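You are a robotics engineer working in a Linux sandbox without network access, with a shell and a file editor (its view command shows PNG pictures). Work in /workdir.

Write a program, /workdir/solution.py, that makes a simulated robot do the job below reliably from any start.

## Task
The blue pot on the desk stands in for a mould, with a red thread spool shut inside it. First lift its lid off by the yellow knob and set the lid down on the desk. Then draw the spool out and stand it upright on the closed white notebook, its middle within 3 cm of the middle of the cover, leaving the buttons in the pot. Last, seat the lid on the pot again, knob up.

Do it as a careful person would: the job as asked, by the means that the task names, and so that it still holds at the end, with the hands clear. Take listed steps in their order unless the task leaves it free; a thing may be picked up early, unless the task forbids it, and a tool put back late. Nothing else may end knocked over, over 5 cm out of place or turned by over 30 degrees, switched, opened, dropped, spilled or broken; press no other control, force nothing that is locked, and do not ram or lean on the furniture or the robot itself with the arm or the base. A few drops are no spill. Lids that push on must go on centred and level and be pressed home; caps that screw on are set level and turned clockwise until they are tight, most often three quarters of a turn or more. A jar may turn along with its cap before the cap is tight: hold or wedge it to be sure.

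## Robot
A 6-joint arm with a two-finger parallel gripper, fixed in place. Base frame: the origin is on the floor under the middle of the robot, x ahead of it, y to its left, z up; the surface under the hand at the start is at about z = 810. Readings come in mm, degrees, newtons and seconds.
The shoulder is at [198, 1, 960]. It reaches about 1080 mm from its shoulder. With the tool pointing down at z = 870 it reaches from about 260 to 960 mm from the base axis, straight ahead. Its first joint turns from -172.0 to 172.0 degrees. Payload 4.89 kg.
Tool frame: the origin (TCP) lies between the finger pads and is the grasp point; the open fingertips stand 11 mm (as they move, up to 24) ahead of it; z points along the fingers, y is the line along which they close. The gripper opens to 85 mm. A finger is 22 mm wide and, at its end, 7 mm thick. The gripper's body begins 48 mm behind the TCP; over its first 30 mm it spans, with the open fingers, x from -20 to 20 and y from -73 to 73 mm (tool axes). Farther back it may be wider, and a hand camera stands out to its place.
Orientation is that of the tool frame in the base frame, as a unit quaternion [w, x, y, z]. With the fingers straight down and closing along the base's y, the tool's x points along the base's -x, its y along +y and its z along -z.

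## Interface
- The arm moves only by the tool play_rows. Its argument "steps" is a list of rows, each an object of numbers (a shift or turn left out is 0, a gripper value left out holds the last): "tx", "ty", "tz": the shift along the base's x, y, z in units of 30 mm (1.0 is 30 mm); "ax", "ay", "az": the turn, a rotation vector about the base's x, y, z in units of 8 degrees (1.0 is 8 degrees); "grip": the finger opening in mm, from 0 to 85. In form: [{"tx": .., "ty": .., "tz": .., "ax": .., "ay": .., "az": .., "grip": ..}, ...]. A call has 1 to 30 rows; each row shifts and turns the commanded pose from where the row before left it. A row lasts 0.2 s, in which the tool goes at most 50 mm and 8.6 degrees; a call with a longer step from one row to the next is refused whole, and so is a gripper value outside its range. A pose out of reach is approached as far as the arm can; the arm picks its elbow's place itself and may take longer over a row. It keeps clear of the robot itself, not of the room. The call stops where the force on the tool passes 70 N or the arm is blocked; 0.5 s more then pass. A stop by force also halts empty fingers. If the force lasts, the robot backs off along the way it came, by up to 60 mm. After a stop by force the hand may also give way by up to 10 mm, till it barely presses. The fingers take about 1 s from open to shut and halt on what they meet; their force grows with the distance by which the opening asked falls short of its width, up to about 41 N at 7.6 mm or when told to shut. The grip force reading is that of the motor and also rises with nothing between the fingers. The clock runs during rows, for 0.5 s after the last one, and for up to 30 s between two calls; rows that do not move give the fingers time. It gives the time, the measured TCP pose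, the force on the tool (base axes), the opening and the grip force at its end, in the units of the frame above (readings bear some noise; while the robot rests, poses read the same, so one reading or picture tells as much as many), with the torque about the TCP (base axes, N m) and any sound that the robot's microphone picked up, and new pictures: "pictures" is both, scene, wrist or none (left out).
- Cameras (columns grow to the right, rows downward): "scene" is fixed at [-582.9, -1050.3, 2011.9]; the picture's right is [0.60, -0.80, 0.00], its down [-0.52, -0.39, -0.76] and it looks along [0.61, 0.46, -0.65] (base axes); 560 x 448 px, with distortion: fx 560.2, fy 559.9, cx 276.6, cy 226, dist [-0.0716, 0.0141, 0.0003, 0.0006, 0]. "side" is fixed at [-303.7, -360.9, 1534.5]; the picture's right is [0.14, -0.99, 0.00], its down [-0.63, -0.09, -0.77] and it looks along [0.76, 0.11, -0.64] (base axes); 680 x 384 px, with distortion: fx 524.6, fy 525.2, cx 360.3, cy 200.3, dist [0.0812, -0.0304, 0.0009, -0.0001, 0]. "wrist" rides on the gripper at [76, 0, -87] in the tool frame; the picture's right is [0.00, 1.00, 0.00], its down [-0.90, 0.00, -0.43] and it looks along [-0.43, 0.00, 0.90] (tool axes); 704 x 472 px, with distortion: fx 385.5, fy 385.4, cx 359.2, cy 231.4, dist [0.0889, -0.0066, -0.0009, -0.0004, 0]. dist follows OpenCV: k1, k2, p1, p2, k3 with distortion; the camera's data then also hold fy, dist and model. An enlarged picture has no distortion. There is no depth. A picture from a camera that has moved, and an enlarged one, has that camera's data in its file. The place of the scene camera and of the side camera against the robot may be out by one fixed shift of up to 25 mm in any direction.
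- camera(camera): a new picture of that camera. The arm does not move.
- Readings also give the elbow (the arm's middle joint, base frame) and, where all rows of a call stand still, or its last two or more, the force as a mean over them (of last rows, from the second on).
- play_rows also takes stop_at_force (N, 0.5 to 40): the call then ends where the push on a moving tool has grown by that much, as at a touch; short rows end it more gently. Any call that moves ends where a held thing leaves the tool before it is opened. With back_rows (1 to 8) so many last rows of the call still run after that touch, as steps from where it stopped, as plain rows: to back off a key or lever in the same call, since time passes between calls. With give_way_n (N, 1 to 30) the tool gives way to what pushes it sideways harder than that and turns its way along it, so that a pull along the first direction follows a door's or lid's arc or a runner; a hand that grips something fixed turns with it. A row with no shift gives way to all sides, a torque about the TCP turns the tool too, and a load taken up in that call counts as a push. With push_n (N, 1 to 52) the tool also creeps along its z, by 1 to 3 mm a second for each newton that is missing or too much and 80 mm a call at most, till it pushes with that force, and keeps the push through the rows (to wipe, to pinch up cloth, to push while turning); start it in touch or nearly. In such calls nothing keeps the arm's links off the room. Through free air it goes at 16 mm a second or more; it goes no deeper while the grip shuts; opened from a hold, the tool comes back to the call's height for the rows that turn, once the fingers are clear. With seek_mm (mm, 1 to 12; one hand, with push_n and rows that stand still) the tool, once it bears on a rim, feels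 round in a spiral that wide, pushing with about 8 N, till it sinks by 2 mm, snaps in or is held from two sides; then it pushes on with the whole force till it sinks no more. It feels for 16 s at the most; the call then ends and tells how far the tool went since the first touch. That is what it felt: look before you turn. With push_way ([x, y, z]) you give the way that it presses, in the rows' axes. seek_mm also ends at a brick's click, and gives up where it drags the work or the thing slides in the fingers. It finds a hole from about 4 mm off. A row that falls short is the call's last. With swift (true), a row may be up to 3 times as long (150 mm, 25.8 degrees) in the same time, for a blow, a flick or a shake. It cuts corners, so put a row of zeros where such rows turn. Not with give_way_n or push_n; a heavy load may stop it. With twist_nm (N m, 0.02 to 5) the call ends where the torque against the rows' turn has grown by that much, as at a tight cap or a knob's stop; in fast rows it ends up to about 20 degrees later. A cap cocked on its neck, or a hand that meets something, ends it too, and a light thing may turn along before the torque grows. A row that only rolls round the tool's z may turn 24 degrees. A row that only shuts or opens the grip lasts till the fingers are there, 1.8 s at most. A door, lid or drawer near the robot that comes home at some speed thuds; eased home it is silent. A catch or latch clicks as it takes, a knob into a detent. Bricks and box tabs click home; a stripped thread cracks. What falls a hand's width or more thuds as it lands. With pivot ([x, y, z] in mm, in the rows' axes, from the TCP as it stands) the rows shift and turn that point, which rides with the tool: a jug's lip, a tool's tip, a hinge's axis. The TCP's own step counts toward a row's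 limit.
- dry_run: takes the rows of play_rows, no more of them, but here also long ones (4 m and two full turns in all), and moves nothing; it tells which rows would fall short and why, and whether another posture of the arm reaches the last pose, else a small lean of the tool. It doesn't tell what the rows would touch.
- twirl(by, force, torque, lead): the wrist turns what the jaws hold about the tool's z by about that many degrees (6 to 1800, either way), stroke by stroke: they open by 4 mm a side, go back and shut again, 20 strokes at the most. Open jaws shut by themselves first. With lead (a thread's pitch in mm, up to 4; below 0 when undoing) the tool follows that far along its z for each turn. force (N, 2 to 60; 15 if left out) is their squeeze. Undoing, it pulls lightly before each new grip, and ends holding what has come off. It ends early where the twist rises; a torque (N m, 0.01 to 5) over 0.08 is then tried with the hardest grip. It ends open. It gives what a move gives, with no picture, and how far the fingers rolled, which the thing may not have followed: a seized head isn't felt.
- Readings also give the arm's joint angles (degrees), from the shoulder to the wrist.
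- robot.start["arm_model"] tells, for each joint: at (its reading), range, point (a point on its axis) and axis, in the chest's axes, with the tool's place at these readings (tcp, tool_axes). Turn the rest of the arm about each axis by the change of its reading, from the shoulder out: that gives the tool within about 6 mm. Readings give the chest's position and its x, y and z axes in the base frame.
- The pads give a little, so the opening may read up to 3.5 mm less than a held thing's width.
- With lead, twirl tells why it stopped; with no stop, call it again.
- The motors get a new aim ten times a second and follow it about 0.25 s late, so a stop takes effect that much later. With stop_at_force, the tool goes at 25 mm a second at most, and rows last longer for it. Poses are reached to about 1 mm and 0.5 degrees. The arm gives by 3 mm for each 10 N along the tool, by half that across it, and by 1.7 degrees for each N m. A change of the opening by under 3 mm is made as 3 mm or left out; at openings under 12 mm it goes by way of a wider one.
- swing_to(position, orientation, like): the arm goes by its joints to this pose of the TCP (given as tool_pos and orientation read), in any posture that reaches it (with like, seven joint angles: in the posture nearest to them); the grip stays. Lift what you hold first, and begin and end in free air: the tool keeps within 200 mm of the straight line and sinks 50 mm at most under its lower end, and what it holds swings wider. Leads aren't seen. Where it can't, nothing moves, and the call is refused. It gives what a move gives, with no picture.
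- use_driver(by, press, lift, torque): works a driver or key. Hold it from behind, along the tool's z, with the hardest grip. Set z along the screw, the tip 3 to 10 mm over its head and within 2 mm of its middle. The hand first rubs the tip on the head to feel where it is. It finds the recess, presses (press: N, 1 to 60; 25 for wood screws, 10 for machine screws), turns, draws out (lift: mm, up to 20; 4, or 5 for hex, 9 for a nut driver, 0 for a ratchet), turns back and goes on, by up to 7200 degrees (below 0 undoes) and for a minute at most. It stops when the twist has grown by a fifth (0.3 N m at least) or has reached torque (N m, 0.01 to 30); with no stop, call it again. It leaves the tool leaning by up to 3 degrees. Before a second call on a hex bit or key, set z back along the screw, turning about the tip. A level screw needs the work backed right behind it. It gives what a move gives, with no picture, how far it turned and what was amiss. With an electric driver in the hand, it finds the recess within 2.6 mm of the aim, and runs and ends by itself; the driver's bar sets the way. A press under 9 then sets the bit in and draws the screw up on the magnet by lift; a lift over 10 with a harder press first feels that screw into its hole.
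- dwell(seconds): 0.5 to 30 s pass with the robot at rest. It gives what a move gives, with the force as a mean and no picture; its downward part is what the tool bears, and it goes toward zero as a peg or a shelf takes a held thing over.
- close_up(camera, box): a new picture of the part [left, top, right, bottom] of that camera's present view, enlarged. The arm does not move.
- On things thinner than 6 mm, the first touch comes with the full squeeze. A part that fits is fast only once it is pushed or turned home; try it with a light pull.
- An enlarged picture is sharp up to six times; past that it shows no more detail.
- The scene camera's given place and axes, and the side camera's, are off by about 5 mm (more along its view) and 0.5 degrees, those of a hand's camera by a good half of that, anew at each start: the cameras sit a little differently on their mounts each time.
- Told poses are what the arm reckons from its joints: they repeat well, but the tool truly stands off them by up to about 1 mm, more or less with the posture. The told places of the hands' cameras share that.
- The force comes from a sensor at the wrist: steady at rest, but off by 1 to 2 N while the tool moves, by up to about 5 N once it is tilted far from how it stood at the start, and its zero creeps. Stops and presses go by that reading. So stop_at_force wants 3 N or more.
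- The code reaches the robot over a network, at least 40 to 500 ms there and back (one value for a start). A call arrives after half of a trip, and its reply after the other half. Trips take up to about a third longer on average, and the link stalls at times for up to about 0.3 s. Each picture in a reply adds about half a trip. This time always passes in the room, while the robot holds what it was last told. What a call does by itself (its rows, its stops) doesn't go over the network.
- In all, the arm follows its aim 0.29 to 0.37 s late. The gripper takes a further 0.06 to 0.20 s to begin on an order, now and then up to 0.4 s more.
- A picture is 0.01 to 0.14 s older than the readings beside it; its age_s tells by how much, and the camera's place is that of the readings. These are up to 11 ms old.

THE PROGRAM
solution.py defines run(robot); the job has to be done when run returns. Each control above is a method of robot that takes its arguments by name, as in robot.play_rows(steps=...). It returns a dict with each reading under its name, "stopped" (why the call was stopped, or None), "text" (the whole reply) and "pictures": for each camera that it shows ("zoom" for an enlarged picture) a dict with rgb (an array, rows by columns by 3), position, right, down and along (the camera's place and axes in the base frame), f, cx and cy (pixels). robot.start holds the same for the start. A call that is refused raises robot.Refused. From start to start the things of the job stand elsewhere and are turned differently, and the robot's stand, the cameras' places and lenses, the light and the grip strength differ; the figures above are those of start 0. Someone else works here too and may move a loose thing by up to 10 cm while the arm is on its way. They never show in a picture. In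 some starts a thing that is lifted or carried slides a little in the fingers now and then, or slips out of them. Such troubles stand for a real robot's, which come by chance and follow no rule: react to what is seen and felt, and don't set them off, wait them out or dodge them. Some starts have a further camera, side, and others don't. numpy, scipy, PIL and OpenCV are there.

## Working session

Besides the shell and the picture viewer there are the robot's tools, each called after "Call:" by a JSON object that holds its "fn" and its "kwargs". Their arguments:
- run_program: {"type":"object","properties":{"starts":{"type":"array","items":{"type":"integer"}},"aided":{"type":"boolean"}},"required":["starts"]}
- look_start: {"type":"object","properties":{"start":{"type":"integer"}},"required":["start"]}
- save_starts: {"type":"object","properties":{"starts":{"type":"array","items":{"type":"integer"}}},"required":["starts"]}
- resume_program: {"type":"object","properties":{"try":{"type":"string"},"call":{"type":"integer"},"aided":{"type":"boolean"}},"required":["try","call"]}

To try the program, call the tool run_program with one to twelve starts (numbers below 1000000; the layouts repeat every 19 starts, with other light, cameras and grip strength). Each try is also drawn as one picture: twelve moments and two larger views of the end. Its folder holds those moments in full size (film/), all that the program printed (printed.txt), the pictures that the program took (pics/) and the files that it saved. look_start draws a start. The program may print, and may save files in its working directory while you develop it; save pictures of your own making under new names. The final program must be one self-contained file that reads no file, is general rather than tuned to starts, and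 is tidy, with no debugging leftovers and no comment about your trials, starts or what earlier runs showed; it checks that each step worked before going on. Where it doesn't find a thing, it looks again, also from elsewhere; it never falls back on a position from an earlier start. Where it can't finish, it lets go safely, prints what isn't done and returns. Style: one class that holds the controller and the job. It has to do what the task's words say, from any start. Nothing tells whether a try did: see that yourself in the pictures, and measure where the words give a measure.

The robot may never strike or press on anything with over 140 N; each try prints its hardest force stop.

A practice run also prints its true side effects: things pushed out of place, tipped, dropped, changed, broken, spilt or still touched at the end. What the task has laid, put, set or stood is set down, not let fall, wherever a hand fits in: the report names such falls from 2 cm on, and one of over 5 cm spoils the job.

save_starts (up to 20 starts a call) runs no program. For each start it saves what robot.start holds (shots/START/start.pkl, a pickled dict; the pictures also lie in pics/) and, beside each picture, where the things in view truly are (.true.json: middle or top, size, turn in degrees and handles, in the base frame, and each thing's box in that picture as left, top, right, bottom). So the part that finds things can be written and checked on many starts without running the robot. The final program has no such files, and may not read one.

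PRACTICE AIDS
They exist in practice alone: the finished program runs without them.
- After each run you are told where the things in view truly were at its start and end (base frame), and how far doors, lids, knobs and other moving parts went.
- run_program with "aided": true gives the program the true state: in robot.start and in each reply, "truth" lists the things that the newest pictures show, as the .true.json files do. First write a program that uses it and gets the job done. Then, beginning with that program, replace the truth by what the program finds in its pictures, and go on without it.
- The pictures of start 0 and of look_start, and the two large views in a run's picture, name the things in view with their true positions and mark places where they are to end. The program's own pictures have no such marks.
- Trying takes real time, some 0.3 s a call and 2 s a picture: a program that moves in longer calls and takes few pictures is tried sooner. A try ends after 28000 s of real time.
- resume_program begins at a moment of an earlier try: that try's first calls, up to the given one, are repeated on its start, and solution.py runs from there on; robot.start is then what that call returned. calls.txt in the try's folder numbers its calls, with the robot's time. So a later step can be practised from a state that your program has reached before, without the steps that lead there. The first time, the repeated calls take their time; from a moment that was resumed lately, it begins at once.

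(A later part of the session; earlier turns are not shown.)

Call:
{"fn": "run_program", "kwargs": {"starts": [103,104], "aided": true}}

```text
start 103: the program ran to its end; ended at 226 s after 93 calls; force stops 0; side effects: none; picture: runs/023_start103/film.png
truly, at the start (base frame, mm): pot lid middle [515.0, -390.0, 960.0], turned -135.0 degrees; wall desk top top [689.0, -124.0, 810.0], turned -135.0 degrees; notebook middle [467.0, -279.0, 819.0], turned -67.0 degrees; pot middle [515.0, -390.0, 875.0], turned -135.0 degrees; water bottle middle [576.0, -372.0, 1491.0], turned -75.0 degrees; crumpled tissue middle [354.0, -432.0, 957.0], turned -125.0 degrees; notebook cover middle [468.0, -282.0, 828.0], turned to -0.0 degrees (shut 0.0, open 170.0); remote power key middle [409.0, -211.0, 829.0], slid to -0.0 (shut 0.0, open 2.0); remote plus key middle [396.0, -230.0, 829.0], slid to -0.0 (shut 0.0, open 2.0); remote minus key middle [385.0, -212.0, 829.0], slid to -0.0 (shut 0.0, open 2.0); crumpled tissue middle [385.0, -499.0, 945.0], turned -161.0 degrees; remote control middle [402.0, -215.0, 819.0], turned -60.0 degrees; swab box lid middle [525.0, -80.0, 837.0], turned -147.0 degrees; crumpled tissue middle [378.0, -457.0, 904.0], turned -131.0 degrees; lip balm middle [617.0, -144.0, 817.0], turned -147.0 degrees; swab box middle [525.0, -80.0, 822.0], turned -147.0 degrees
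truly, at the end (base frame, mm): pot lid middle [515.0, -390.0, 960.0], turned -135.0 degrees; wall desk top top [689.0, -124.0, 810.0], turned -135.0 degrees; thread spool middle [467.0, -279.0, 850.0], turned -137.0 degrees; notebook middle [467.0, -279.0, 819.0], turned -67.0 degrees; pot middle [515.0, -390.0, 875.0], turned -135.0 degrees; crumpled tissue middle [354.0, -432.0, 957.0], turned -125.0 degrees; crumpled tissue middle [378.0, -457.0, 904.0], turned -131.0 degrees; crumpled tissue middle [385.0, -499.0, 945.0], turned -161.0 degrees; remote plus key middle [396.0, -230.0, 829.0], slid to -0.0 (shut 0.0, open 2.0); notebook cover middle [468.0, -282.0, 828.0], turned to -0.0 degrees (shut 0.0, open 170.0); remote minus key middle [385.0, -212.0, 829.0], slid to -0.0 (shut 0.0, open 2.0); remote power key middle [409.0, -211.0, 829.0], slid to -0.0 (shut 0.0, open 2.0); desk bin middle [367.0, -463.0, 882.0], turned -127.0 degrees; remote control middle [402.0, -215.0, 819.0], turned -60.0 degrees; crumpled tissue middle [367.0, -461.0, 847.0], turned -135.0 degrees; swab box lid middle [525.0, -80.0, 837.0], turned -147.0 degrees
truly, parts that move: notebook cover turns from 0 (shut) to 170 (open) degrees: -0 at the start, -0 to -0 on the way, -0 at the end; remote power key slides from 0 (shut) to 2 (open) mm: -0 at the start, -0 to -0 on the way, -0 at the end; remote plus key slides from 0 (shut) to 2 (open) mm: -0 at the start, -0 to -0 on the way, -0 at the end; remote minus key slides from 0 (shut) to 2 (open) mm: -0 at the start, -0 to -0 on the way, -0 at the end
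stand spool: a move ended early (stopped in row 11: the held thing left the tool; the commanded pose is now the measured one)
Done: the spool stands on the notebook and the lid is seated.

start 104: the program ran to its end; ended at 205 s after 104 calls; force stops 0; side effects: none; picture: runs/023_start104/film.png
truly, at the start (base frame, mm): pot lid middle [444.0, -390.0, 960.0], turned -135.0 degrees; wall desk top top [619.0, -124.0, 810.0], turned -135.0 degrees; notebook middle [396.0, -279.0, 819.0], turned -67.0 degrees; pot middle [444.0, -390.0, 875.0], turned -135.0 degrees; notebook cover middle [397.0, -282.0, 828.0], turned to -0.0 degrees (shut 0.0, open 170.0); remote power key middle [338.0, -211.0, 829.0], slid to -0.0 (shut 0.0, open 2.0); remote plus key middle [325.0, -230.0, 829.0], slid to -0.0 (shut 0.0, open 2.0); remote minus key middle [314.0, -212.0, 829.0], slid to -0.0 (shut 0.0, open 2.0); crumpled tissue middle [284.0, -432.0, 957.0], turned -125.0 degrees; swab box lid middle [455.0, -80.0, 837.0], turned -147.0 degrees; remote control middle [331.0, -215.0, 819.0], turned -60.0 degrees; swab box middle [455.0, -80.0, 822.0], turned -147.0 degrees; lip balm middle [546.0, -144.0, 817.0], turned -147.0 degrees; crumpled tissue middle [307.0, -457.0, 904.0], turned -131.0 degrees; crumpled tissue middle [314.0, -499.0, 945.0], turned -161.0 degrees; desk bin middle [296.0, -463.0, 882.0], turned -127.0 degrees
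truly, at the end (base frame, mm): pot lid middle [444.0, -389.0, 960.0], turned -134.0 degrees; wall desk top top [619.0, -124.0, 810.0], turned -135.0 degrees; thread spool middle [396.0, -278.0, 850.0], turned -125.0 degrees; notebook middle [396.0, -279.0, 819.0], turned -67.0 degrees; pot middle [444.0, -390.0, 875.0], turned -134.0 degrees; crumpled tissue middle [284.0, -432.0, 957.0], turned -125.0 degrees; crumpled tissue middle [307.0, -457.0, 904.0], turned -131.0 degrees; crumpled tissue middle [314.0, -499.0, 945.0], turned -161.0 degrees; remote plus key middle [325.0, -230.0, 829.0], slid to -0.0 (shut 0.0, open 2.0); notebook cover middle [397.0, -282.0, 828.0], turned to -0.0 degrees (shut 0.0, open 170.0); remote power key middle [338.0, -211.0, 829.0], slid to -0.0 (shut 0.0, open 2.0); remote minus key middle [314.0, -212.0, 829.0], slid to -0.0 (shut 0.0, open 2.0); remote control middle [331.0, -215.0, 819.0], turned -60.0 degrees; desk bin middle [296.0, -463.0, 882.0], turned -127.0 degrees; crumpled tissue middle [297.0, -461.0, 847.0], turned -135.0 degrees; swab box lid middle [455.0, -80.0, 837.0], turned -147.0 degrees
truly, parts that move: notebook cover turns from 0 (shut) to 170 (open) degrees: -0 at the start, -0 to -0 on the way, -0 at the end; remote power key slides from 0 (shut) to 2 (open) mm: -0 at the start, -0 to -0 on the way, -0 at the end; remote plus key slides from 0 (shut) to 2 (open) mm: -0 at the start, -0 to -0 on the way, -0 at the end; remote minus key slides from 0 (shut) to 2 (open) mm: -0 at the start, -0 to -0 on the way, -0 at the end; right desk drawer slides from 0 (shut) to 290 (open) mm: 0 at the start, 0 to 0 on the way, 0 at the end; light switch turns from -5 (shut) to 5 (open) degrees: 5 at the start, 5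 to 5 on the way, 5 at the end; left desk drawer slides from 0 (shut) to 290 (open) mm: 0 at the start, 0 to 0 on the way, 0 at the end
close pot: the lid is not seated
Done: the spool stands on the notebook and the lid is seated.
```

```bash
cd /workdir; ls; wc job.py; sed -n 1,400p job.py
```

```text
aided1.py
base_dev.py
e1.py
e2.py
ed.py
exp_head.py
fin.py
inj.py
inj2.py
job.py
lg.py
logs.py
m_scene.png
m_side.png
m_wrist.png
mk.py
mont.py
p1.py
p2.py
p3.py
p4.py
p5.py
p6.py
p7.py
pics
res.py
res2.py
runs
sheet.py
shots
solution.py
start0
summ.py
t1.py
t2.py
t3.py
t4.py
t5.py
t6.py
t7.py
t8.py
t9.py
t_cal.py
t_col.py
t_desk.py
t_lid.py
t_mask.py
t_off.py
t_sp.py
tab.py
tail.py
util.py
v.png
v2.png
vis.py
 1132  6526 59114 job.py
"""Lift the lid off the pot, stand the spool on the notebook and seat the lid again.

Lengths are in mm, angles in degrees and forces in N.  A pose is [x, y, z, yaw, pitch, roll].
With all three angles zero the fingers point down and the hand's camera looks towards +x;
a positive pitch raises the camera.
"""
import cv2
import numpy as np
from scipy.ndimage import maximum_filter1d
from scipy.optimize import least_squares, minimize
from scipy.spatial.transform import Rotation

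DESK = 810.0
CRUISE = DESK + 235            # TCP height: fingers over the things, wrist under the shelf
REACH = (340.0, 850.0)         # comfortable distances of the TCP from the robot
WRIST = 242.0                  # the wrist's middle, behind the TCP
FINGER_TIP = 24.4              # nearly shut fingertips, ahead of the TCP
FINGERS_DOWN = Rotation.from_quat([0, 1, 0, 0])
UP = np.array([0.0, 0.0, 1.0])

POT_RADIUS, POT_RIM = 68.0, DESK + 131
RIM_PERIOD = 360 / 14          # the inside of the rim is a polygon
LID_RADIUS = 69.0
LID_EDGE, LID_FOOT = 32.0, 40.0    # the lid's edge and underside, below the knob's middle
KNOB_RADIUS, KNOB_SEATED = 10.4, DESK + 165
KNOB_GRIP = 14.0               # TCP above the knob's middle
SPOOL_RADIUS, SPOOL_HALF = 14.0, 21.5
THREAD_RADIUS, THREAD_HALF, FLANGE = 11.6, 16.0, 5.0
SPOOL_TOP_IN_POT = DESK + 50.5
PINCH, FULL_GRIP = 7.0, 33.0   # how much of the spool the fingers cover, in the pot and outside
BOOK_LENGTH, BOOK_WIDTH, COVER = 185.0, 99.0, DESK + 18

CELL = 4.0                     # of the height map
LEVELS = (190, 170, 150, 130, 110, 90, 75, 60, 45, 32, 22, 12, 0)
# Hue, its tolerance, least saturation and least value.
COLOURS = {"yellow": (48, 14, 0.55, 0.12), "blue": (228, 14, 0.58, 0.03),
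           "red": (349, 19, 0.5, 0.07)}

# What the hand carries, as balls [x, y, z, radius] in the tool frame.
NO_LOAD = np.empty((0, 4))
SPOOL_LOAD = np.array([[0, 0, 25, 15], [0, 0, 46, 15]], float)
LID_LOAD = np.array([[r * np.cos(a), r * np.sin(a), 44, 10]
                     for r in (30, 60) for a in np.radians(range(0, 360, 20))])


class MouldJob:
    """Finds the things with the cameras, moves them, and checks each step."""

    def __init__(self, robot):
        self.robot = robot
        joints = robot.start["joint angles"]
        self.pose = np.array([0, 0, 0, joints[0] - joints[-1], 0, 0], float)
        self.read(robot.start, 1.0)
        self.home = self.pose
        self.mount = np.zeros(6)       # how the hand's camera stands off its told place
        self.lid_radius = LID_RADIUS   # as that camera sees it
        self.held = 0                  # the least opening at which the load is still in the hand
        self.failed_grasps = set()
        self.hopeless = False
        self.pot = self.lid = self.spool = self.book = self.parking = None
        self.desk_colour = self.facing = self.wall = None
        self.overview = self.cells = self.heights = self.bare = self.things = None

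    # ------------------------------------------------------------------ small geometry

    @staticmethod
    def wrap(angle):
        return (angle + 180) % 360 - 180

    @staticmethod
    def heading(vector):
        return np.degrees(np.arctan2(vector[1], vector[0]))

    @staticmethod
    def towards(angle):
        return np.array([np.cos(np.radians(angle)), np.sin(np.radians(angle))])

    @staticmethod
    def apart(a, b):
        """Horizontal distance."""
        return np.linalg.norm(np.asarray(a)[..., :2] - np.asarray(b)[..., :2], axis=-1)

    @staticmethod
    def at(xy, z, yaw, pitch=0.0):
        return np.array([xy[0], xy[1], z, yaw, pitch, 0.0])

    @staticmethod
    def rotation(pose):
        return Rotation.from_euler("ZYX", pose[3:], degrees=True) * FINGERS_DOWN

    @staticmethod
    def raised(pose, by):
        return pose + [0, 0, by, 0, 0, 0]

    def backed(self, pose, by):
        """The pose, drawn back along the fingers."""
        return pose - np.r_[self.rotation(pose).apply(UP) * by, 0, 0, 0]

    def overhead(self, pose):
        """The pose at the greatest height at which the wrist stays under the shelf."""
        return self.raised(pose, CRUISE - min(1.5 * abs(pose[4]), 30) - pose[2])

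    @staticmethod
    def require(condition, trouble):
        if not condition:
            raise RuntimeError(trouble)

    # ------------------------------------------------------------------ moving

    def read(self, reply, trust):
        """Take in a reply and draw the reckoned pose towards the measured one."""
        self.reply = reply
        turn = Rotation.from_quat(np.roll(reply["orientation"], -1)) * FINGERS_DOWN.inv()
        self.measured = np.r_[reply["tool_pos"], turn.as_euler("ZYX", degrees=True)]
        self.measured[3] = self.pose[3] + self.wrap(self.measured[3] - self.pose[3])
        self.pose = self.pose + trust * (self.measured - self.pose)

    def play(self, goals, stride, trust=0.4, grip=None, look=False, **options):
        """Go through the poses in straight lines.  False if the arm stopped short."""
        track = [self.pose]
        for goal in goals:
            change = np.abs(goal - track[-1])
            count = np.ceil(max(np.linalg.norm(change[:3]) / stride, change[3:].sum() / 8, 1))
            track.extend(np.linspace(track[-1], goal, int(count) + 1)[1:])
        rows = []
        for a, b in zip(track, track[1:]):
            turn = (self.rotation(b) * self.rotation(a).inv()).as_rotvec(degrees=True)
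            values = np.r_[(b - a)[:3] / 30, turn / 8].tolist()
            rows.append(dict(zip(("tx", "ty", "tz", "ax", "ay", "az"), values)))
        if grip is not None:
            rows[0]["grip"] = grip
        for first in range(0, len(rows), 30):
            last = min(first + 30, len(rows))
            pictures = "wrist" if look and last == len(rows) else "none"
            reply = self.robot.play_rows(steps=rows[first:last], pictures=pictures, **options)
            if reply["stopped"] or np.linalg.norm(reply["tool_pos"] - track[last][:3]) > 6:
                self.pose = track[(first + last) // 2]
                self.read(reply, 1.0)
                return False
            self.pose = track[last]
            self.read(reply, trust)
        return True

    def move(self, *goals, stride=30, grip=None, look=False):
        """Move through free air; with look, return the hand camera's picture at the end."""
        arrived = self.play(goals, stride, grip=grip, look=look)
        self.require(arrived, f"a move ended early ({self.reply['stopped']})")
        return self.reply["pictures"]["wrist"] if look else None

    def travel(self, goal, grip=None, look=False):
        """Take the empty hand up, across and down to the goal."""
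        route = [self.overhead(self.pose), self.overhead(goal), goal]
        if self.apart(goal, self.pose) < 8 and np.abs(goal - self.pose)[3:].max() < 8:
            route = [goal]
        return self.move(*route, grip=grip, look=look)

    def route(self, start, goal, load):
        """Poses that take a load to the goal, no higher than the things on the way make it need."""
        route = np.linspace(start, goal, int(self.apart(goal, start) / 35) + 2)
        route[1:-1, 2] = min(start[2], goal[2])
        for pose in route:
            while pose[2] < self.overhead(pose)[2] and self.crowding(pose, 28, load, 10) > 0:
                pose[2] = min(pose[2] + 6, self.overhead(pose)[2])
        need = maximum_filter1d(route[:, 2], 3)
        route[:, 2] = np.minimum(np.maximum.accumulate(need),
                                 np.maximum.accumulate(need[::-1])[::-1])
        return [*route, goal]

    def carry(self, goal, load):
        return self.move(*self.route(self.pose, goal, load), stride=36, look=True)

    def feel(self, goal, force=4, stride=3):
        """Move slowly towards the goal.  True if something was touched on the way."""
        return not self.play([goal], stride, trust=0.0, stop_at_force=force)

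    def press(self, depth):
        """Aim a little below where the hand rests, so that it bears on what it touches."""
        self.play([self.raised(self.pose, -depth)], 1, trust=0.0)

    def jaws(self, opening):
        self.read(self.robot.play_rows(steps=[{"grip": opening}]), 0.0)
        return self.reply["grip_width"]

    def look(self):
        return self.robot.camera(camera="wrist")["pictures"]["wrist"]

    def grip(self, opening, least, most):
        """Close the fingers on a thing whose width lies between the two limits."""
        self.require(least < self.jaws(opening) < most, "the fingers did not close on the thing")
        self.held = least

    def holding(self):
        if "left the tool" in (self.reply["stopped"] or "") or self.reply["grip_width"] < self.held:
            self.held = 0
        return self.held > 0

    def touch_down(self, lowest):
        """Lower the load until it rests on something, and return the TCP's height there."""
        touched = self.feel(self.raised(self.pose, lowest - self.pose[2]), force=3.5)
        self.require(self.holding(), "the load slipped out of the fingers")
        self.require(touched, "nothing was felt under the load")
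        return self.measured[2]

    def release(self):
        """Open the fingers a little and draw them clear."""
        self.jaws(min(self.reply["grip_width"] + 16, 85))
        self.held = 0
        self.move(self.backed(self.pose, 45), stride=15)

    def let_go(self):
        """After a trouble: set down whatever is held, open and rise."""
        in_pot = self.pot is not None and self.apart(self.pose, self.pot) < POT_RADIUS
        if self.holding():
            self.feel(self.raised(self.pose, DESK + FINGER_TIP - self.pose[2]), stride=5)
        if self.held or not in_pot:    # a hand that opens wide within the rim wedges in it
            self.jaws(min(self.reply["grip_width"] + (3 if in_pot else 16), 85))
        self.held = 0
        if self.pose[2] < CRUISE - 60:
            self.play([self.backed(self.pose, 30)], 15)
        self.play([self.overhead(self.pose)], 30)
        self.play([self.at(self.pose, CRUISE, self.pose[3])], 30)

    # ------------------------------------------------------------------ camera geometry

    def viewpoint(self, picture, mount=None):
        """A hand picture's true place and axes (rows: right, down, along)."""
        mount = self.mount if mount is None else mount
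        axes = np.array([picture["right"], picture["down"], picture["along"]], float)
        turn = Rotation.from_rotvec(mount[3:], degrees=True).as_matrix()
        return picture["position"] + mount[:3] @ axes, turn @ axes

    def rays(self, picture, pixels, mount=None):
        eye, axes = self.viewpoint(picture, mount)
        lens = np.array([[picture["f"], 0, picture["cx"]],
                         [0, picture.get("fy", picture["f"]), picture["cy"]], [0, 0, 1]], float)
        flat = cv2.undistortPoints(np.array(pixels, float).reshape(-1, 1, 2), lens,
                                   np.array(picture.get("dist", np.zeros(5)), float))[:, 0]
        ways = np.c_[flat, np.ones(len(flat))] @ axes
        return eye, ways / np.linalg.norm(ways, axis=1, keepdims=True)

    def on_plane(self, picture, pixels, z):
        eye, ways = self.rays(picture, pixels)
        return eye + ways * (z - eye[2]) / np.minimum(ways[:, 2:], -1e-3)

    def project(self, picture, points):
        """The pixels of points; far outside the picture for points that can't be seen."""
        eye, axes = self.viewpoint(picture)
        x, y, depth = np.moveaxis((points - eye) @ axes.T, -1, 0)
        x, y = np.clip(np.array([x, y]) / np.maximum(depth, 1e-3), -1.5, 1.5)
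        k1, k2, p1, p2, k3 = picture.get("dist", np.zeros(5))
        r2 = x * x + y * y
        radial = 1 + r2 * (k1 + r2 * (k2 + r2 * k3))
        u = x * radial + 2 * p1 * x * y + p2 * (r2 + 2 * x * x)
        v = y * radial + 2 * p2 * x * y + p1 * (r2 + 2 * y * y)
        return np.stack([picture["f"] * u + picture["cx"],
                         picture.get("fy", picture["f"]) * v + picture["cy"]], axis=-1)

    def from_above(self, picture, image, cells, z):
        """An image of the picture's size, laid out on a grid of cells at height z."""
        pixels = self.project(picture, np.dstack([cells, np.full(cells.shape[:2], z)]))
        return cv2.remap(image.astype(np.float32), pixels.astype(np.float32), None,
                         cv2.INTER_LINEAR)

    @staticmethod
    def grid(middle, half, step):
        span = np.arange(-half, half + step / 2, step)
        return np.dstack(np.meshgrid(middle[0] + span, middle[1] + span))

    # ------------------------------------------------------------------ colours and outlines

    @staticmethod
    def mask(picture, colour):
        hue, tolerance, saturation, value = COLOURS[colour]
        smooth = cv2.GaussianBlur(picture["rgb"].astype(np.float32) / 255, (0, 0), 0.7)
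        h, s, v = cv2.split(cv2.cvtColor(smooth, cv2.COLOR_RGB2HSV))
        return ((np.abs((h - hue + 180) % 360 - 180) < tolerance) & (s > saturation)
                & (v > value)).astype(np.uint8)

    @staticmethod
    def tones(picture):
        """Redness, yellowness and brightness, all as logarithms."""
        smooth = np.log(cv2.GaussianBlur(picture["rgb"].astype(np.float32), (0, 0), 1.5) + 4)
        red, green, blue = cv2.split(smooth)
        return red - green, green - blue, (red + green + blue) / 3

    @staticmethod
    def outlines(mask, least):
        """The outlines of a mask's blobs of at least that many pixels, the largest first."""
        found = cv2.findContours(mask, cv2.RETR_EXTERNAL, cv2.CHAIN_APPROX_NONE)[0]
        return [outline[:, 0].astype(np.float32)
                for outline in sorted(found, key=cv2.contourArea, reverse=True)
                if cv2.contourArea(outline) >= least]

    def bare_desk(self, picture):
        """The pixels that show the desk's own top: large smooth regions of its colour."""
        redness, yellowness, brightness = self.tones(picture)
        redness = cv2.GaussianBlur(redness, (0, 0), 1.5) - self.desk_colour[0]
        slope = np.hypot(*np.gradient(brightness))
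        smooth = (redness > -0.045) & (redness < 0.14) & (slope < max(0.035, 4 * np.median(slope)))
        smooth &= np.abs(yellowness - self.desk_colour[1]) < 0.2
        kernel = np.ones((5, 5), np.uint8)
        count, regions = cv2.connectedComponents(
            cv2.morphologyEx(smooth.astype(np.uint8), cv2.MORPH_OPEN, kernel), connectivity=4)
        areas = np.bincount(regions.ravel(), minlength=count)
        means = np.bincount(regions.ravel(), redness.ravel(), count) / np.maximum(areas, 1)
        desk = (areas > 1500) & (means > -0.02) & (np.arange(count) > 0)
        return cv2.dilate(desk[regions].astype(np.uint8), kernel)

    def pale_and_dark(self, picture):
        """The smooth pale pixels and the dark ones, among those less red than the desk."""
        redness, _, brightness = self.tones(picture)
        cool = redness < self.desk_colour[0] - 0.1
        smooth = np.hypot(*np.gradient(brightness)) < 0.05
        brightness -= self.desk_colour[2]
        return cool & smooth & (brightness > 0.15), cool & (brightness < -0.2)

    def bare_cover(self, picture):
        """The pixels that show the notebook's cover, once its place is known."""
        region = np.zeros(picture["rgb"].shape[:2], np.uint8)
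        if self.book is not None:
            places = self.cells[self.on_notebook(self.cells)]
            pixels = self.project(picture, np.c_[places, np.full(len(places), COVER)])
            cv2.fillConvexPoly(region, cv2.convexHull(pixels.astype(np.int32)), 1)
        return region & self.pale_and_dark(picture)[0]

    def learn_desk_colour(self, pictures):
        """The desk is the redder of the two large classes of greyish pixels."""
        tones = np.hstack([np.reshape(self.tones(p), (3, -1))[:, ::7] for p in pictures])
        tones = tones[:, np.abs(tones[0]) < 0.3]
        split = tones[0].mean()
        for _ in range(10):
            redder = tones[0] > split
            split = (tones[0, redder].mean() + tones[0, ~redder].mean()) / 2
        self.desk_colour = np.median(tones[:, redder], axis=1)

    # ------------------------------------------------------------------ finding the lid

    def knob_outline(self, picture):
        """The outline of the largest yellow blob that is set in blue, or None."""
        blue = self.mask(picture, "blue")
        ring = self.towards(np.arange(0, 360, 15)).T
        for outline in self.outlines(self.mask(picture, "yellow"), 3):
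            middle, radius = cv2.minEnclosingCircle(outline)
            pixels = (middle + ring * (1.3 * radius + 3)).astype(np.float32)
            if cv2.remap(blue, pixels[None], None, cv2.INTER_NEAREST).mean() > 0.25:
                return outline
        return None

    def knob_in(self, picture):
        """The knob's middle, from the cone of rays that graze it, or None."""
        outline = self.knob_outline(picture)
        if outline is None or len(outline) < 30:
            return None
        eye, ways = self.rays(picture, outline)
        keep = np.ones(len(ways), bool)
        for _ in range(4):
            axis = np.linalg.lstsq(ways[keep], np.ones(keep.sum()), rcond=None)[0]
            half_angle = np.arccos(min(1 / np.linalg.norm(axis), 1))
            axis /= np.linalg.norm(axis)
            off = np.abs(np.arccos(np.clip(ways @ axis, -1, 1)) - half_angle)
            keep = off <= max(2.2 * np.median(off), 1 / picture["f"])
        return eye + axis * KNOB_RADIUS / np.sin(half_angle + 0.5 / picture["f"])

    def rough_knob(self, pictures, z):
        """Where the first of the pictures that shows the knob puts it at height z, or None."""
        for picture in pictures:
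            outline = self.knob_outline(picture)
            if outline is not None:
                place = self.on_plane(picture, outline.mean(axis=0), z)[0]
                if np.hypot(*place[:2]) < REACH[1] + 150:
                    return place
        return None

    def lid_in(self, picture):
        """The knob's place and the lid's tilt, from the knob's ray and the lid's edge, or None."""
        knob = self.knob_in(picture)
        edges = self.outlines(self.mask(picture, "blue"), 500)
        if knob is None or not edges:
            return None
        pixel = tuple(self.project(picture, knob).tolist())
        edge = max(edges, key=lambda outline: cv2.pointPolygonTest(outline, pixel, True))
        eye, ways = self.rays(picture, edge[::3])

        def gaps(guess):
            normal = np.r_[guess[1:], 1.0] / np.linalg.norm(np.r_[guess[1:], 1.0])
            middle = (knob - eye) * guess[0] - LID_EDGE * normal
            points = ways * (middle @ normal / (ways @ normal))[:, None]
            return np.linalg.norm(points - middle, axis=1) - self.lid_radius

        best = min(([scale, x, y] for scale in np.arange(0.85, 1.25, 0.02)
                    for x in (0, -0.12, 0.12) for y in (0, -0.12, 0.12)),
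                   key=lambda guess: np.minimum(np.abs(gaps(guess)), 4).sum())
        for slack in (3, 1, 0.5):
            best = least_squares(gaps, best, loss="arctan", f_scale=slack).x
        place, tilt = eye + (knob - eye) * best[0], np.degrees(np.arctan(np.hypot(*best[1:])))
        plausible = DESK + 15 < place[2] < KNOB_SEATED + 20 and tilt < 35
        return (place, tilt) if plausible and np.mean(np.abs(gaps(best)) < 1.5) > 0.25 else None

    def circle_in(self, picture, z, radius):
        """The middle of the best blue circle of that radius at height z, or None."""
```

```bash
cd /workdir; sed -n 400,800p job.py
```

```text
        """The middle of the best blue circle of that radius at height z, or None."""
        random = np.random.default_rng(0)
        best, best_count = None, 0
        for outline in self.outlines(self.mask(picture, "blue"), 2000):
            points = self.on_plane(picture, outline, z)[:, :2]
            a, b = points[random.integers(len(points), size=(2, 400))]
            half = np.linalg.norm(b - a, axis=1, keepdims=True) / 2 + 1e-6
            inward = (b - a)[:, ::-1] * [1, -1] / (2 * half)
            middles = (a + b) / 2 + inward * np.sqrt(np.maximum(radius ** 2 - half ** 2, 0))
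            votes = np.abs(self.apart(points[None], middles[:, None]) - radius) < 2
            middle, size = middles[votes.sum(axis=1).argmax()], radius
            for slack in (3, 2, 1, 1):
                on = points[np.abs(self.apart(points, middle) - size) < slack]
                fit = np.linalg.lstsq(np.c_[2 * on, np.ones(len(on))], (on ** 2).sum(axis=1),
                                      rcond=None)[0]
                middle, size = fit[:2], np.sqrt(max(fit[2] + fit[:2] @ fit[:2], 0))
            sectors = len(np.unique(self.heading((on - middle).T) // 10))
            if sectors >= 16 and abs(size - radius) < 4 and sectors > best_count:
                best, best_count = middle, sectors
        return best

    def calibrate(self, pictures):
        """Fit the camera's mount so that all views of the seated knob meet.  False if not."""
        knobs = [self.knob_in(picture) for picture in pictures]
        if any(knob is None for knob in knobs):
            return False
        pixels = [self.project(picture, knob) for picture, knob in zip(pictures, knobs)]

        def misses(guess):
            knob = np.r_[guess[6:], KNOB_SEATED]
            rays = [self.rays(p, pixel, guess[:6]) for p, pixel in zip(pictures, pixels)]
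            return np.r_[np.ravel([np.cross(way[0], knob - eye) for eye, way in rays]),
                         guess[:3] / 30, guess[3:6] / 3]

        fit = least_squares(misses, np.r_[np.zeros(6), knobs[-1][:2]])
        if np.linalg.norm(fit.fun) > 1.5:
            return False
        self.mount, self.pot = fit.x[:6], fit.x[6:]
        self.lid = np.r_[self.pot, KNOB_SEATED]
        seen = self.lid_in(pictures[-1])
        if seen is not None:
            eye = self.viewpoint(pictures[-1])[0]
            self.lid_radius *= (eye[2] - KNOB_SEATED) / (eye[2] - seen[0][2])
        return seen is not None

    # ------------------------------------------------------------------ the desk and its things

    def map_desk(self, pictures):
        """Bound the height of everything: space is free on a ray to the bare desk or cover."""
        self.cells = self.grid(self.pot, 720, CELL)
        self.heights = np.full(self.cells.shape[:2], float(LEVELS[0]))
        masks = [(self.bare_desk(picture), self.bare_cover(picture)) for picture in pictures]
        for level in LEVELS:
            for picture, (desk, cover) in zip(pictures, masks):
                free = desk | cover if DESK + level > COVER else desk
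                self.heights[self.from_above(picture, free, self.cells, DESK + level) > 0.5] = level
        parts = cv2.connectedComponents((self.heights == 0).astype(np.uint8))[1]
        self.bare = parts == np.bincount(parts[parts > 0]).argmax()
        if self.wall is None:
            hull = cv2.convexHull(self.cells[self.bare].astype(np.float32))[:, 0]
            angles = self.heading(self.pot) + np.arange(-50, 50, 0.5)
            self.facing = angles[((hull - self.pot) @ self.towards(angles)).max(axis=0).argmin()]
            self.wall = (hull @ self.towards(self.facing)).max()
        depths = self.from_wall(self.cells)
        self.heights[(depths > np.percentile(depths[self.bare], 93)) & (self.heights > 32)] = 32
        self.heights += DESK

    def from_wall(self, xy):
        return self.wall - np.asarray(xy)[..., :2] @ self.towards(self.facing)

    def in_reach(self, xy):
        distance = self.apart(xy, [0, 0])
        return (distance > REACH[0]) & (distance < REACH[1])

    def view(self, xy, yaw, back=0.0):
        """A picture from cruising height, with the hand that far short of the place."""
        place = xy[:2] - back * self.towards(yaw)
        place = place - max(115 - self.from_wall(place), 0) * self.towards(self.facing)
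        place = place * np.clip(np.hypot(*place), *REACH) / np.hypot(*place)
        return self.travel(self.at(place, CRUISE, yaw), grip=85, look=True)

    def survey(self, pictures=()):
        """Look over the desk from its front and from over the pot, and map it."""
        pictures = list(pictures) or [self.view(self.pot, self.facing + turn) for turn in (-75, 75)]
        front = self.pot - (290 - self.from_wall(self.pot)) * self.towards(self.facing)
        for offset in (0, -230, -460, 230, 460):
            place = front + offset * self.towards(self.facing + 90)
            ahead = self.apart(self.cells, place + 110 * self.towards(self.facing)) < 90
            if offset == 0 or self.bare[ahead].mean() > 0.3:
                pictures.append(self.view(place, self.facing))
                self.map_desk(pictures)
        return pictures

    def notebook_in(self, pictures, near, half):
        """The middle and long axis of the smooth pale rectangle of the cover's size, or None."""
        cells = self.grid(near, half + 110, 2)
        votes, weight = 0, 1e-3
        for picture in pictures:
            pale, dark = self.pale_and_dark(picture)
            shown = (self.mask(picture, "blue") | self.mask(picture, "red") | dark) == 0
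            votes += self.from_above(picture, np.where(pale, 1, -1) * shown, cells, COVER)
            weight += self.from_above(picture, shown, cells, COVER)
        votes = votes / np.maximum(weight, 1) * (self.from_wall(cells) > 0)
        offsets, best = self.grid([0, 0], 116, 2), (0.5, None)
        for angle in range(0, 180, 3):
            outside = np.maximum(np.abs(offsets @ self.towards(angle)) - BOOK_LENGTH / 2,
                                 np.abs(offsets @ self.towards(angle + 90)) - BOOK_WIDTH / 2)
            inner, border = outside < -2, (outside > 0) & (outside < 10)
            kernel = 0.65 * inner / inner.sum() - 0.35 * border / border.sum()
            scores = cv2.filter2D(votes.astype(np.float32), -1, kernel,
                                  borderType=cv2.BORDER_CONSTANT)
            if scores.max() > best[0]:
                best = scores.max(), np.r_[cells.reshape(-1, 2)[scores.argmax()], angle]
        return best[1]

    def find_notebook(self, pictures, near, half):
        """Take the notebook's place from the pictures.  False if they don't show it."""
        book = self.notebook_in(pictures, near, half)
        self.book = self.book if book is None else book
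        return book is not None

    def on_notebook(self, xy):
        offset = np.asarray(xy)[..., :2] - self.book[:2]
        return ((np.abs(offset @ self.towards(self.book[2])) < BOOK_LENGTH / 2)
                & (np.abs(offset @ self.towards(self.book[2] + 90)) < BOOK_WIDTH / 2))

    def note_things(self, lid=True):
        """Make the map to plan with: the height bounds, with the known shapes put in."""
        self.heights[self.on_notebook(self.cells)] = COVER
        self.things = self.heights.copy()
        from_pot = self.apart(self.cells, self.pot)
        self.things[(from_pot < POT_RADIUS + 25) & (self.things > POT_RIM)] = POT_RIM
        self.things[from_pot < POT_RADIUS] = POT_RIM
        if self.spool is not None:
            self.things[self.apart(self.cells, self.spool) < 90] = COVER + 2 * SPOOL_HALF + 5
        if lid:
            from_lid = self.apart(self.cells, self.lid)
            self.things[from_lid < LID_RADIUS] = self.lid[2] - 12
            self.things[from_lid < KNOB_RADIUS + CELL] = self.lid[2] + 12

    def crowding(self, pose, opening, load=NO_LOAD, margin=5.0, support=DESK):
        """How far the hand, wrist and load come within the margin of things and the wall."""
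        pad = opening / 2
        side = np.array([[7, pad + 3.5, 20, 4], [-7, pad + 3.5, 20, 4], [0, pad + 4, 5, 8],
                         [0, pad + 8, -12, 12], [0, pad + 10, -35, 19], [0, 33 + pad / 2, -62, 20]])
        balls = np.vstack([side, side * [1, -1, 1, 1], load,
                           [[0, 0, -65, 24], [0, 0, -105, 42], [0, 0, -150, 44], [0, 0, -195, 50],
                            [0, 0, -245, 62], [76, 0, -92, 22], [55, 0, -115, 18]]])
        turn = self.rotation(pose)
        centres = pose[:3] + turn.apply(balls[:, :3])
        right = np.r_[self.towards(self.heading(pose) - 90), 0]
        inward = np.cross(turn.apply(UP), right)
        wrist = pose[:3] - WRIST * turn.apply(UP) + 100 * inward / np.linalg.norm(inward)
        centres = np.vstack([centres, wrist, wrist + 127 * right])
        radii = np.r_[balls[:, 3], 55, 60]
        gaps = self.from_wall(centres)
        for index, (centre, radius) in enumerate(zip(centres, radii + margin)):
            first = np.maximum((centre[:2] - radius - self.cells[0, 0]) // CELL, 0).astype(int)
            last = first + int(2 * radius / CELL) + 2
            window = np.s_[first[1]:last[1], first[0]:last[0]]
            tall = self.things[window] > max(support + 5, centre[2] - radius)
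            if tall.any():
                over = np.maximum(centre[2] - self.things[window][tall], 0)
                distance = np.hypot(self.apart(self.cells[window][tall], centre), over).min()
                gaps[index] = min(gaps[index], distance)
        return np.maximum(margin + radii - gaps, 0).sum()

    def roomiest_yaw(self, xy, z, opening, support=DESK, wish=None):
        """The yaw near the wished one that leaves the upright hand most room there."""
        wish = self.facing if wish is None else wish
        return min(self.facing + np.arange(-90, 91, 15), key=lambda yaw: abs(yaw - wish) / 15
                   + self.crowding(self.at(xy, z, yaw), opening, margin=15, support=support))

    def room(self):
        """For each cell, how far the bare desk reaches round it."""
        bare = self.bare & ~self.on_notebook(self.cells)
        return cv2.distanceTransform(bare.astype(np.uint8), cv2.DIST_L2, 5) * CELL

    def choose_parking(self):
        """A bare patch for the lid: roomy, off the wall, and not far from the pot."""
        room = self.room()
        fit = (room > LID_RADIUS + 5) & (self.from_wall(self.cells) > 100)
        fit &= self.in_reach(self.cells)
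        self.require(fit.any(), "no free patch of desk was found for the lid")
        from_pot = np.abs(self.apart(self.cells, self.pot) - 3 * LID_RADIUS)
        score = 8 * np.minimum(room, LID_RADIUS + 30) - from_pot
        self.parking = self.cells[fit][score[fit].argmax()]

    # ------------------------------------------------------------------ finding the spool

    def spool_top_in(self, picture):
        """The middle of the pale disc on the pot's dark floor, or None."""
        cells = self.grid(self.pot, 48, 0.25)
        pale = np.sqrt(picture["rgb"][..., :2].mean(axis=2) + 4)
        pale = self.from_above(picture, pale, cells, SPOOL_TOP_IN_POT)
        offset = self.apart(self.grid([0, 0], 17, 0.25), [0, 0]) - SPOOL_RADIUS
        inner, outer = (offset > -3.5) & (offset < 0), (offset > 0) & (offset < 3)
        scores = cv2.filter2D(pale, -1, inner / inner.sum() - outer / outer.sum())
        scores[self.apart(cells, self.pot) > 30] = 0
        return cells.reshape(-1, 2)[scores.argmax()] if scores.max() > 1.6 else None

    def spool_lies_in_pot(self, picture):
        """Thread shows on the pot's floor only if the spool has fallen over there."""
        cells = self.grid(self.pot, 52, 1)
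        red = self.from_above(picture, self.mask(picture, "red"), cells, DESK + 25)
        return red[self.apart(cells, self.pot) < 52].sum() > 100

    def threads_in(self, picture):
        """The places over the desk of red blobs that are no larger than the thread."""
        places = []
        for outline in self.outlines(self.mask(picture, "red"), 25):
            flat = self.on_plane(picture, outline, DESK + 22)
            middle = flat.mean(axis=0)
            if (8 < self.apart(flat, middle).max() < 40 and self.from_wall(middle) > 0
                    and self.apart(self.cells[self.bare], middle).min() < 100):
                places.append(middle)
        return places

    def spool_shapes(self, picture, middle, axis):
        """Points in the picture that span the thread, and the flange that hides part of it."""
        if axis @ (self.viewpoint(picture)[0] - middle) < 0:
            axis = -axis
        ring = self.towards(np.arange(0, 360, 18)).T @ np.linalg.svd(axis[None])[2][1:]
        rings = ((-THREAD_HALF, THREAD_RADIUS), (THREAD_HALF, THREAD_RADIUS),
                 (SPOOL_HALF - FLANGE, SPOOL_RADIUS), (SPOOL_HALF, SPOOL_RADIUS))
        points = np.array([middle + along * axis + radius * ring for along, radius in rings])
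        return self.project(picture, points).reshape(2, -1, 2)

    def thread_misfit(self, pictures, near):
        """A function that tells how badly a pose of the spool explains the red pixels."""
        patches = []
        for picture in pictures:
            corner = self.project(picture, near)
            size = int(110 * picture["f"] / np.linalg.norm(near - picture["position"]))
            corner = np.round(corner - size / 2)
            cut = np.float32([[1, 0, -corner[0]], [0, 1, -corner[1]]])
            red, shown = (cv2.warpAffine(image.astype(np.float32), cut, (size, size)) for image in
                          (self.mask(picture, "red"), 1 - self.mask(picture, "blue")))
            patches.append((picture, corner, red, shown))

        def misfit(middle, axis):
            wrong = total = 0.0
            for picture, corner, red, shown in patches:
                drawn = np.zeros(np.multiply(red.shape, 3), np.uint8)
                for shape, value in zip(self.spool_shapes(picture, middle, axis), (255, 0)):
                    hull = cv2.convexHull((((shape - corner) * 3 + 1) * 16).astype(np.int32))
                    cv2.fillConvexPoly(drawn, hull, value, shift=4)
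                drawn = cv2.resize(drawn, red.shape, interpolation=cv2.INTER_AREA) / 255 * shown
                wrong += np.abs(drawn - red).sum()
                total += (drawn + red).sum()
            return wrong / (total + 1)

        return misfit

    def hole_evidence(self, pictures, face, axis):
        """Above zero if that end of the spool shows a hole, below if it's plain, zero if unseen."""
        scores = []
        for picture in pictures:
            sight = picture["position"] - face
            if sight @ axis > 0.25 * np.linalg.norm(sight):
                size = int(5 * picture["f"] / np.linalg.norm(sight)) * 2 + 1
                disc = cv2.getStructuringElement(cv2.MORPH_ELLIPSE, (size, size))
                green = cv2.GaussianBlur(picture["rgb"][..., 1].astype(np.float32), (0, 0), 0.7)
                filled = cv2.morphologyEx(green, cv2.MORPH_CLOSE, disc)
                pixel = tuple(self.project(picture, face).tolist())
                dip, pale = (cv2.getRectSubPix(image, (size, size), pixel)[disc > 0].max()
                             for image in (filled - green, filled))
                scores.append(dip / pale - 0.25)
        return max(scores, default=0.0)

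    def fit_spool(self, pictures, near):
        """The middle and axis that explain the pictures best, favouring poses of plain rest."""
        misfit = self.thread_misfit(pictures, near)

        def axis_of(pose):
            level, rise = self.towards(4 * pose[4])
            return np.r_[level * self.towards(4 * pose[2]), rise]

        def refine(pose, free, steps):
            """Vary the first so many of x, y, azimuth / 4, z and elevation / 4."""
            def cost(values):
                trial = np.r_[values, pose[free:]]
                return misfit(trial[[0, 1, 3]], axis_of(trial))
            simplex = pose[:free] + np.vstack([np.zeros(free), 4 * np.eye(free)])
            fit = minimize(cost, pose[:free], method="Nelder-Mead",
                           options={"initial_simplex": simplex, "maxfev": steps})
            return fit.fun, np.r_[fit.x, pose[free:]]

        ahead = near[:2] + 10 * self.towards(self.facing)
        fits = [refine(np.r_[ahead, 0, z + SPOOL_HALF, 90 / 4], 2, 60) for z in (DESK, COVER)]
        fits += [refine(np.r_[near[:2], azimuth / 4, z + SPOOL_RADIUS, 0], 3, 90)
                 for z in (DESK, COVER) for azimuth in (0, 60, 120)]
        fits.sort(key=lambda fit: fit[0])
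        leaning = [refine(refine(pose, 5, 200)[1], 5, 200) for _, pose in fits[:3]]
        error, pose = min(fits + [(error + 0.06, pose) for error, pose in leaning],
                          key=lambda fit: fit[0])
        self.require(error < 0.35, "the views of the spool did not agree")
        return pose[[0, 1, 3]], axis_of(pose)

    def locate_spool(self, near):
        """The spool's middle, its axis (towards the end with the hole) and the views of it."""
        pictures, places = [], []
        for turn in (0, -65, 65, -110, 110):
            picture = self.view(near, self.facing + turn, back=70)
            seen = [place for place in self.threads_in(picture) if self.apart(place, near) < 130]
            if seen:
                near = seen[0]
                pictures.append(picture)
                places.append(near)
            if len(pictures) == 3:
                break
        self.require(len(pictures) >= 2, "the spool was not seen from two sides")
        middle, axis = self.fit_spool(pictures, np.mean(places, axis=0))
        axis = max((axis, -axis), key=lambda way:
                   self.hole_evidence(pictures, middle + SPOOL_HALF * way, way))
        return middle, axis, pictures

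    # ------------------------------------------------------------------ handling the lid

    def find_lid(self):
        """Bring the open fingers to rest over the knob, once it lies still; return the tilt."""
        for _ in range(3):
            seen = self.lid_in(self.view(self.lid, self.facing))
            if seen is not None:
                break
            rough = self.rough_knob([self.look()], self.lid[2])
            if rough is None:
                rough = self.rough_knob(self.survey(), DESK + LID_FOOT)
            self.require(rough is not None, "the lid's knob was not found")
            self.lid = rough
        for _ in range(6):
            self.require(seen is not None, "the lid was lost from view")
            self.lid = seen[0]
            self.note_things(lid=False)
            yaw = self.roomiest_yaw(self.lid, self.lid[2] + KNOB_GRIP, 45, self.lid[2] - LID_EDGE)
            hover = self.at(self.lid, self.lid[2] + KNOB_GRIP + 36, yaw)
            seen = self.lid_in(self.travel(hover, grip=45, look=True))
            if seen is not None and self.apart(seen[0], self.lid) < 5:
                again = self.lid_in(self.look())
                if again is not None and self.apart(again[0], seen[0]) < 1:
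                    self.lid = again[0]
                    return again[1]
            seen = self.lid_in(self.view(self.lid, self.facing))
        raise RuntimeError("the lid did not come to rest")

    def take_lid(self):
        """Grip the knob and lift the lid a little.  Returns how its edge showed in the hand."""
        grasp = self.at(self.lid, self.lid[2] + KNOB_GRIP, self.pose[3])
        self.move(self.raised(grasp, 30))
        if self.feel(grasp, stride=5):
            self.require(self.measured[2] < grasp[2] + 7, "the fingers met something over the knob")
            self.move(self.raised(self.pose, 2.5))
        picture = self.look()
        knob, edge = self.knob_in(picture), self.edge_in_hand(picture)
        self.require(knob is not None
                     and self.apart(*self.project(picture, np.array([knob, self.lid]))) < 10,
                     "the knob is not between the fingers")
        self.grip(0, 18, 26)
        self.move(self.raised(self.pose, 16), stride=8)
        return edge

    def edge_in_hand(self, picture):
        """Where the middle of the lid's edge shows in the tool frame, at the grip, or None."""
        z = self.measured[2] - KNOB_GRIP - LID_EDGE
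        middle = self.circle_in(picture, z, self.lid_radius)
        if middle is None:
            return None
        return self.rotation(self.measured).inv().apply(np.r_[middle, z] - self.measured[:3])

    def park_lid(self):
        """Set the held lid down on the free patch of desk."""
        rest = DESK + LID_FOOT + KNOB_GRIP
        self.note_things(lid=False)
        self.lid = np.r_[(self.pose[:2] + self.parking) / 2, DESK + LID_FOOT]
        self.carry(self.at(self.parking, rest + 26, self.roomiest_yaw(self.parking, rest, 45)),
                   LID_LOAD)
        self.lid[:2] = self.parking
        self.touch_down(rest - 8)
        self.release()

    # ------------------------------------------------------------------ handling the spool

    def find_open_pot(self):
        """Measure the pot's rim from straight above, once the pot stands still."""
        for _ in range(6):
            middle = self.circle_in(self.view(self.pot, self.facing), POT_RIM, POT_RADIUS)
            if middle is None:
                found = (self.circle_in(picture, POT_RIM, POT_RADIUS) for picture in self.survey())
                middle = next((middle for middle in found if middle is not None), None)
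                self.require(middle is not None, "the open pot was not found")
            moved, self.pot = self.apart(middle, self.pot), middle
            if moved < 3:
                return
        raise RuntimeError("the pot did not come to rest")

    def deepest_yaw(self, hover):
        """Feel at which yaw the hand's knuckles sink furthest into the polygonal rim."""
        turns, heights = np.array([0, 1, -1]) * RIM_PERIOD / 3, []
        for turn in turns:
            probe = hover + [0, 0, 0, turn, 0, 0]
            self.move(probe, stride=8)
```

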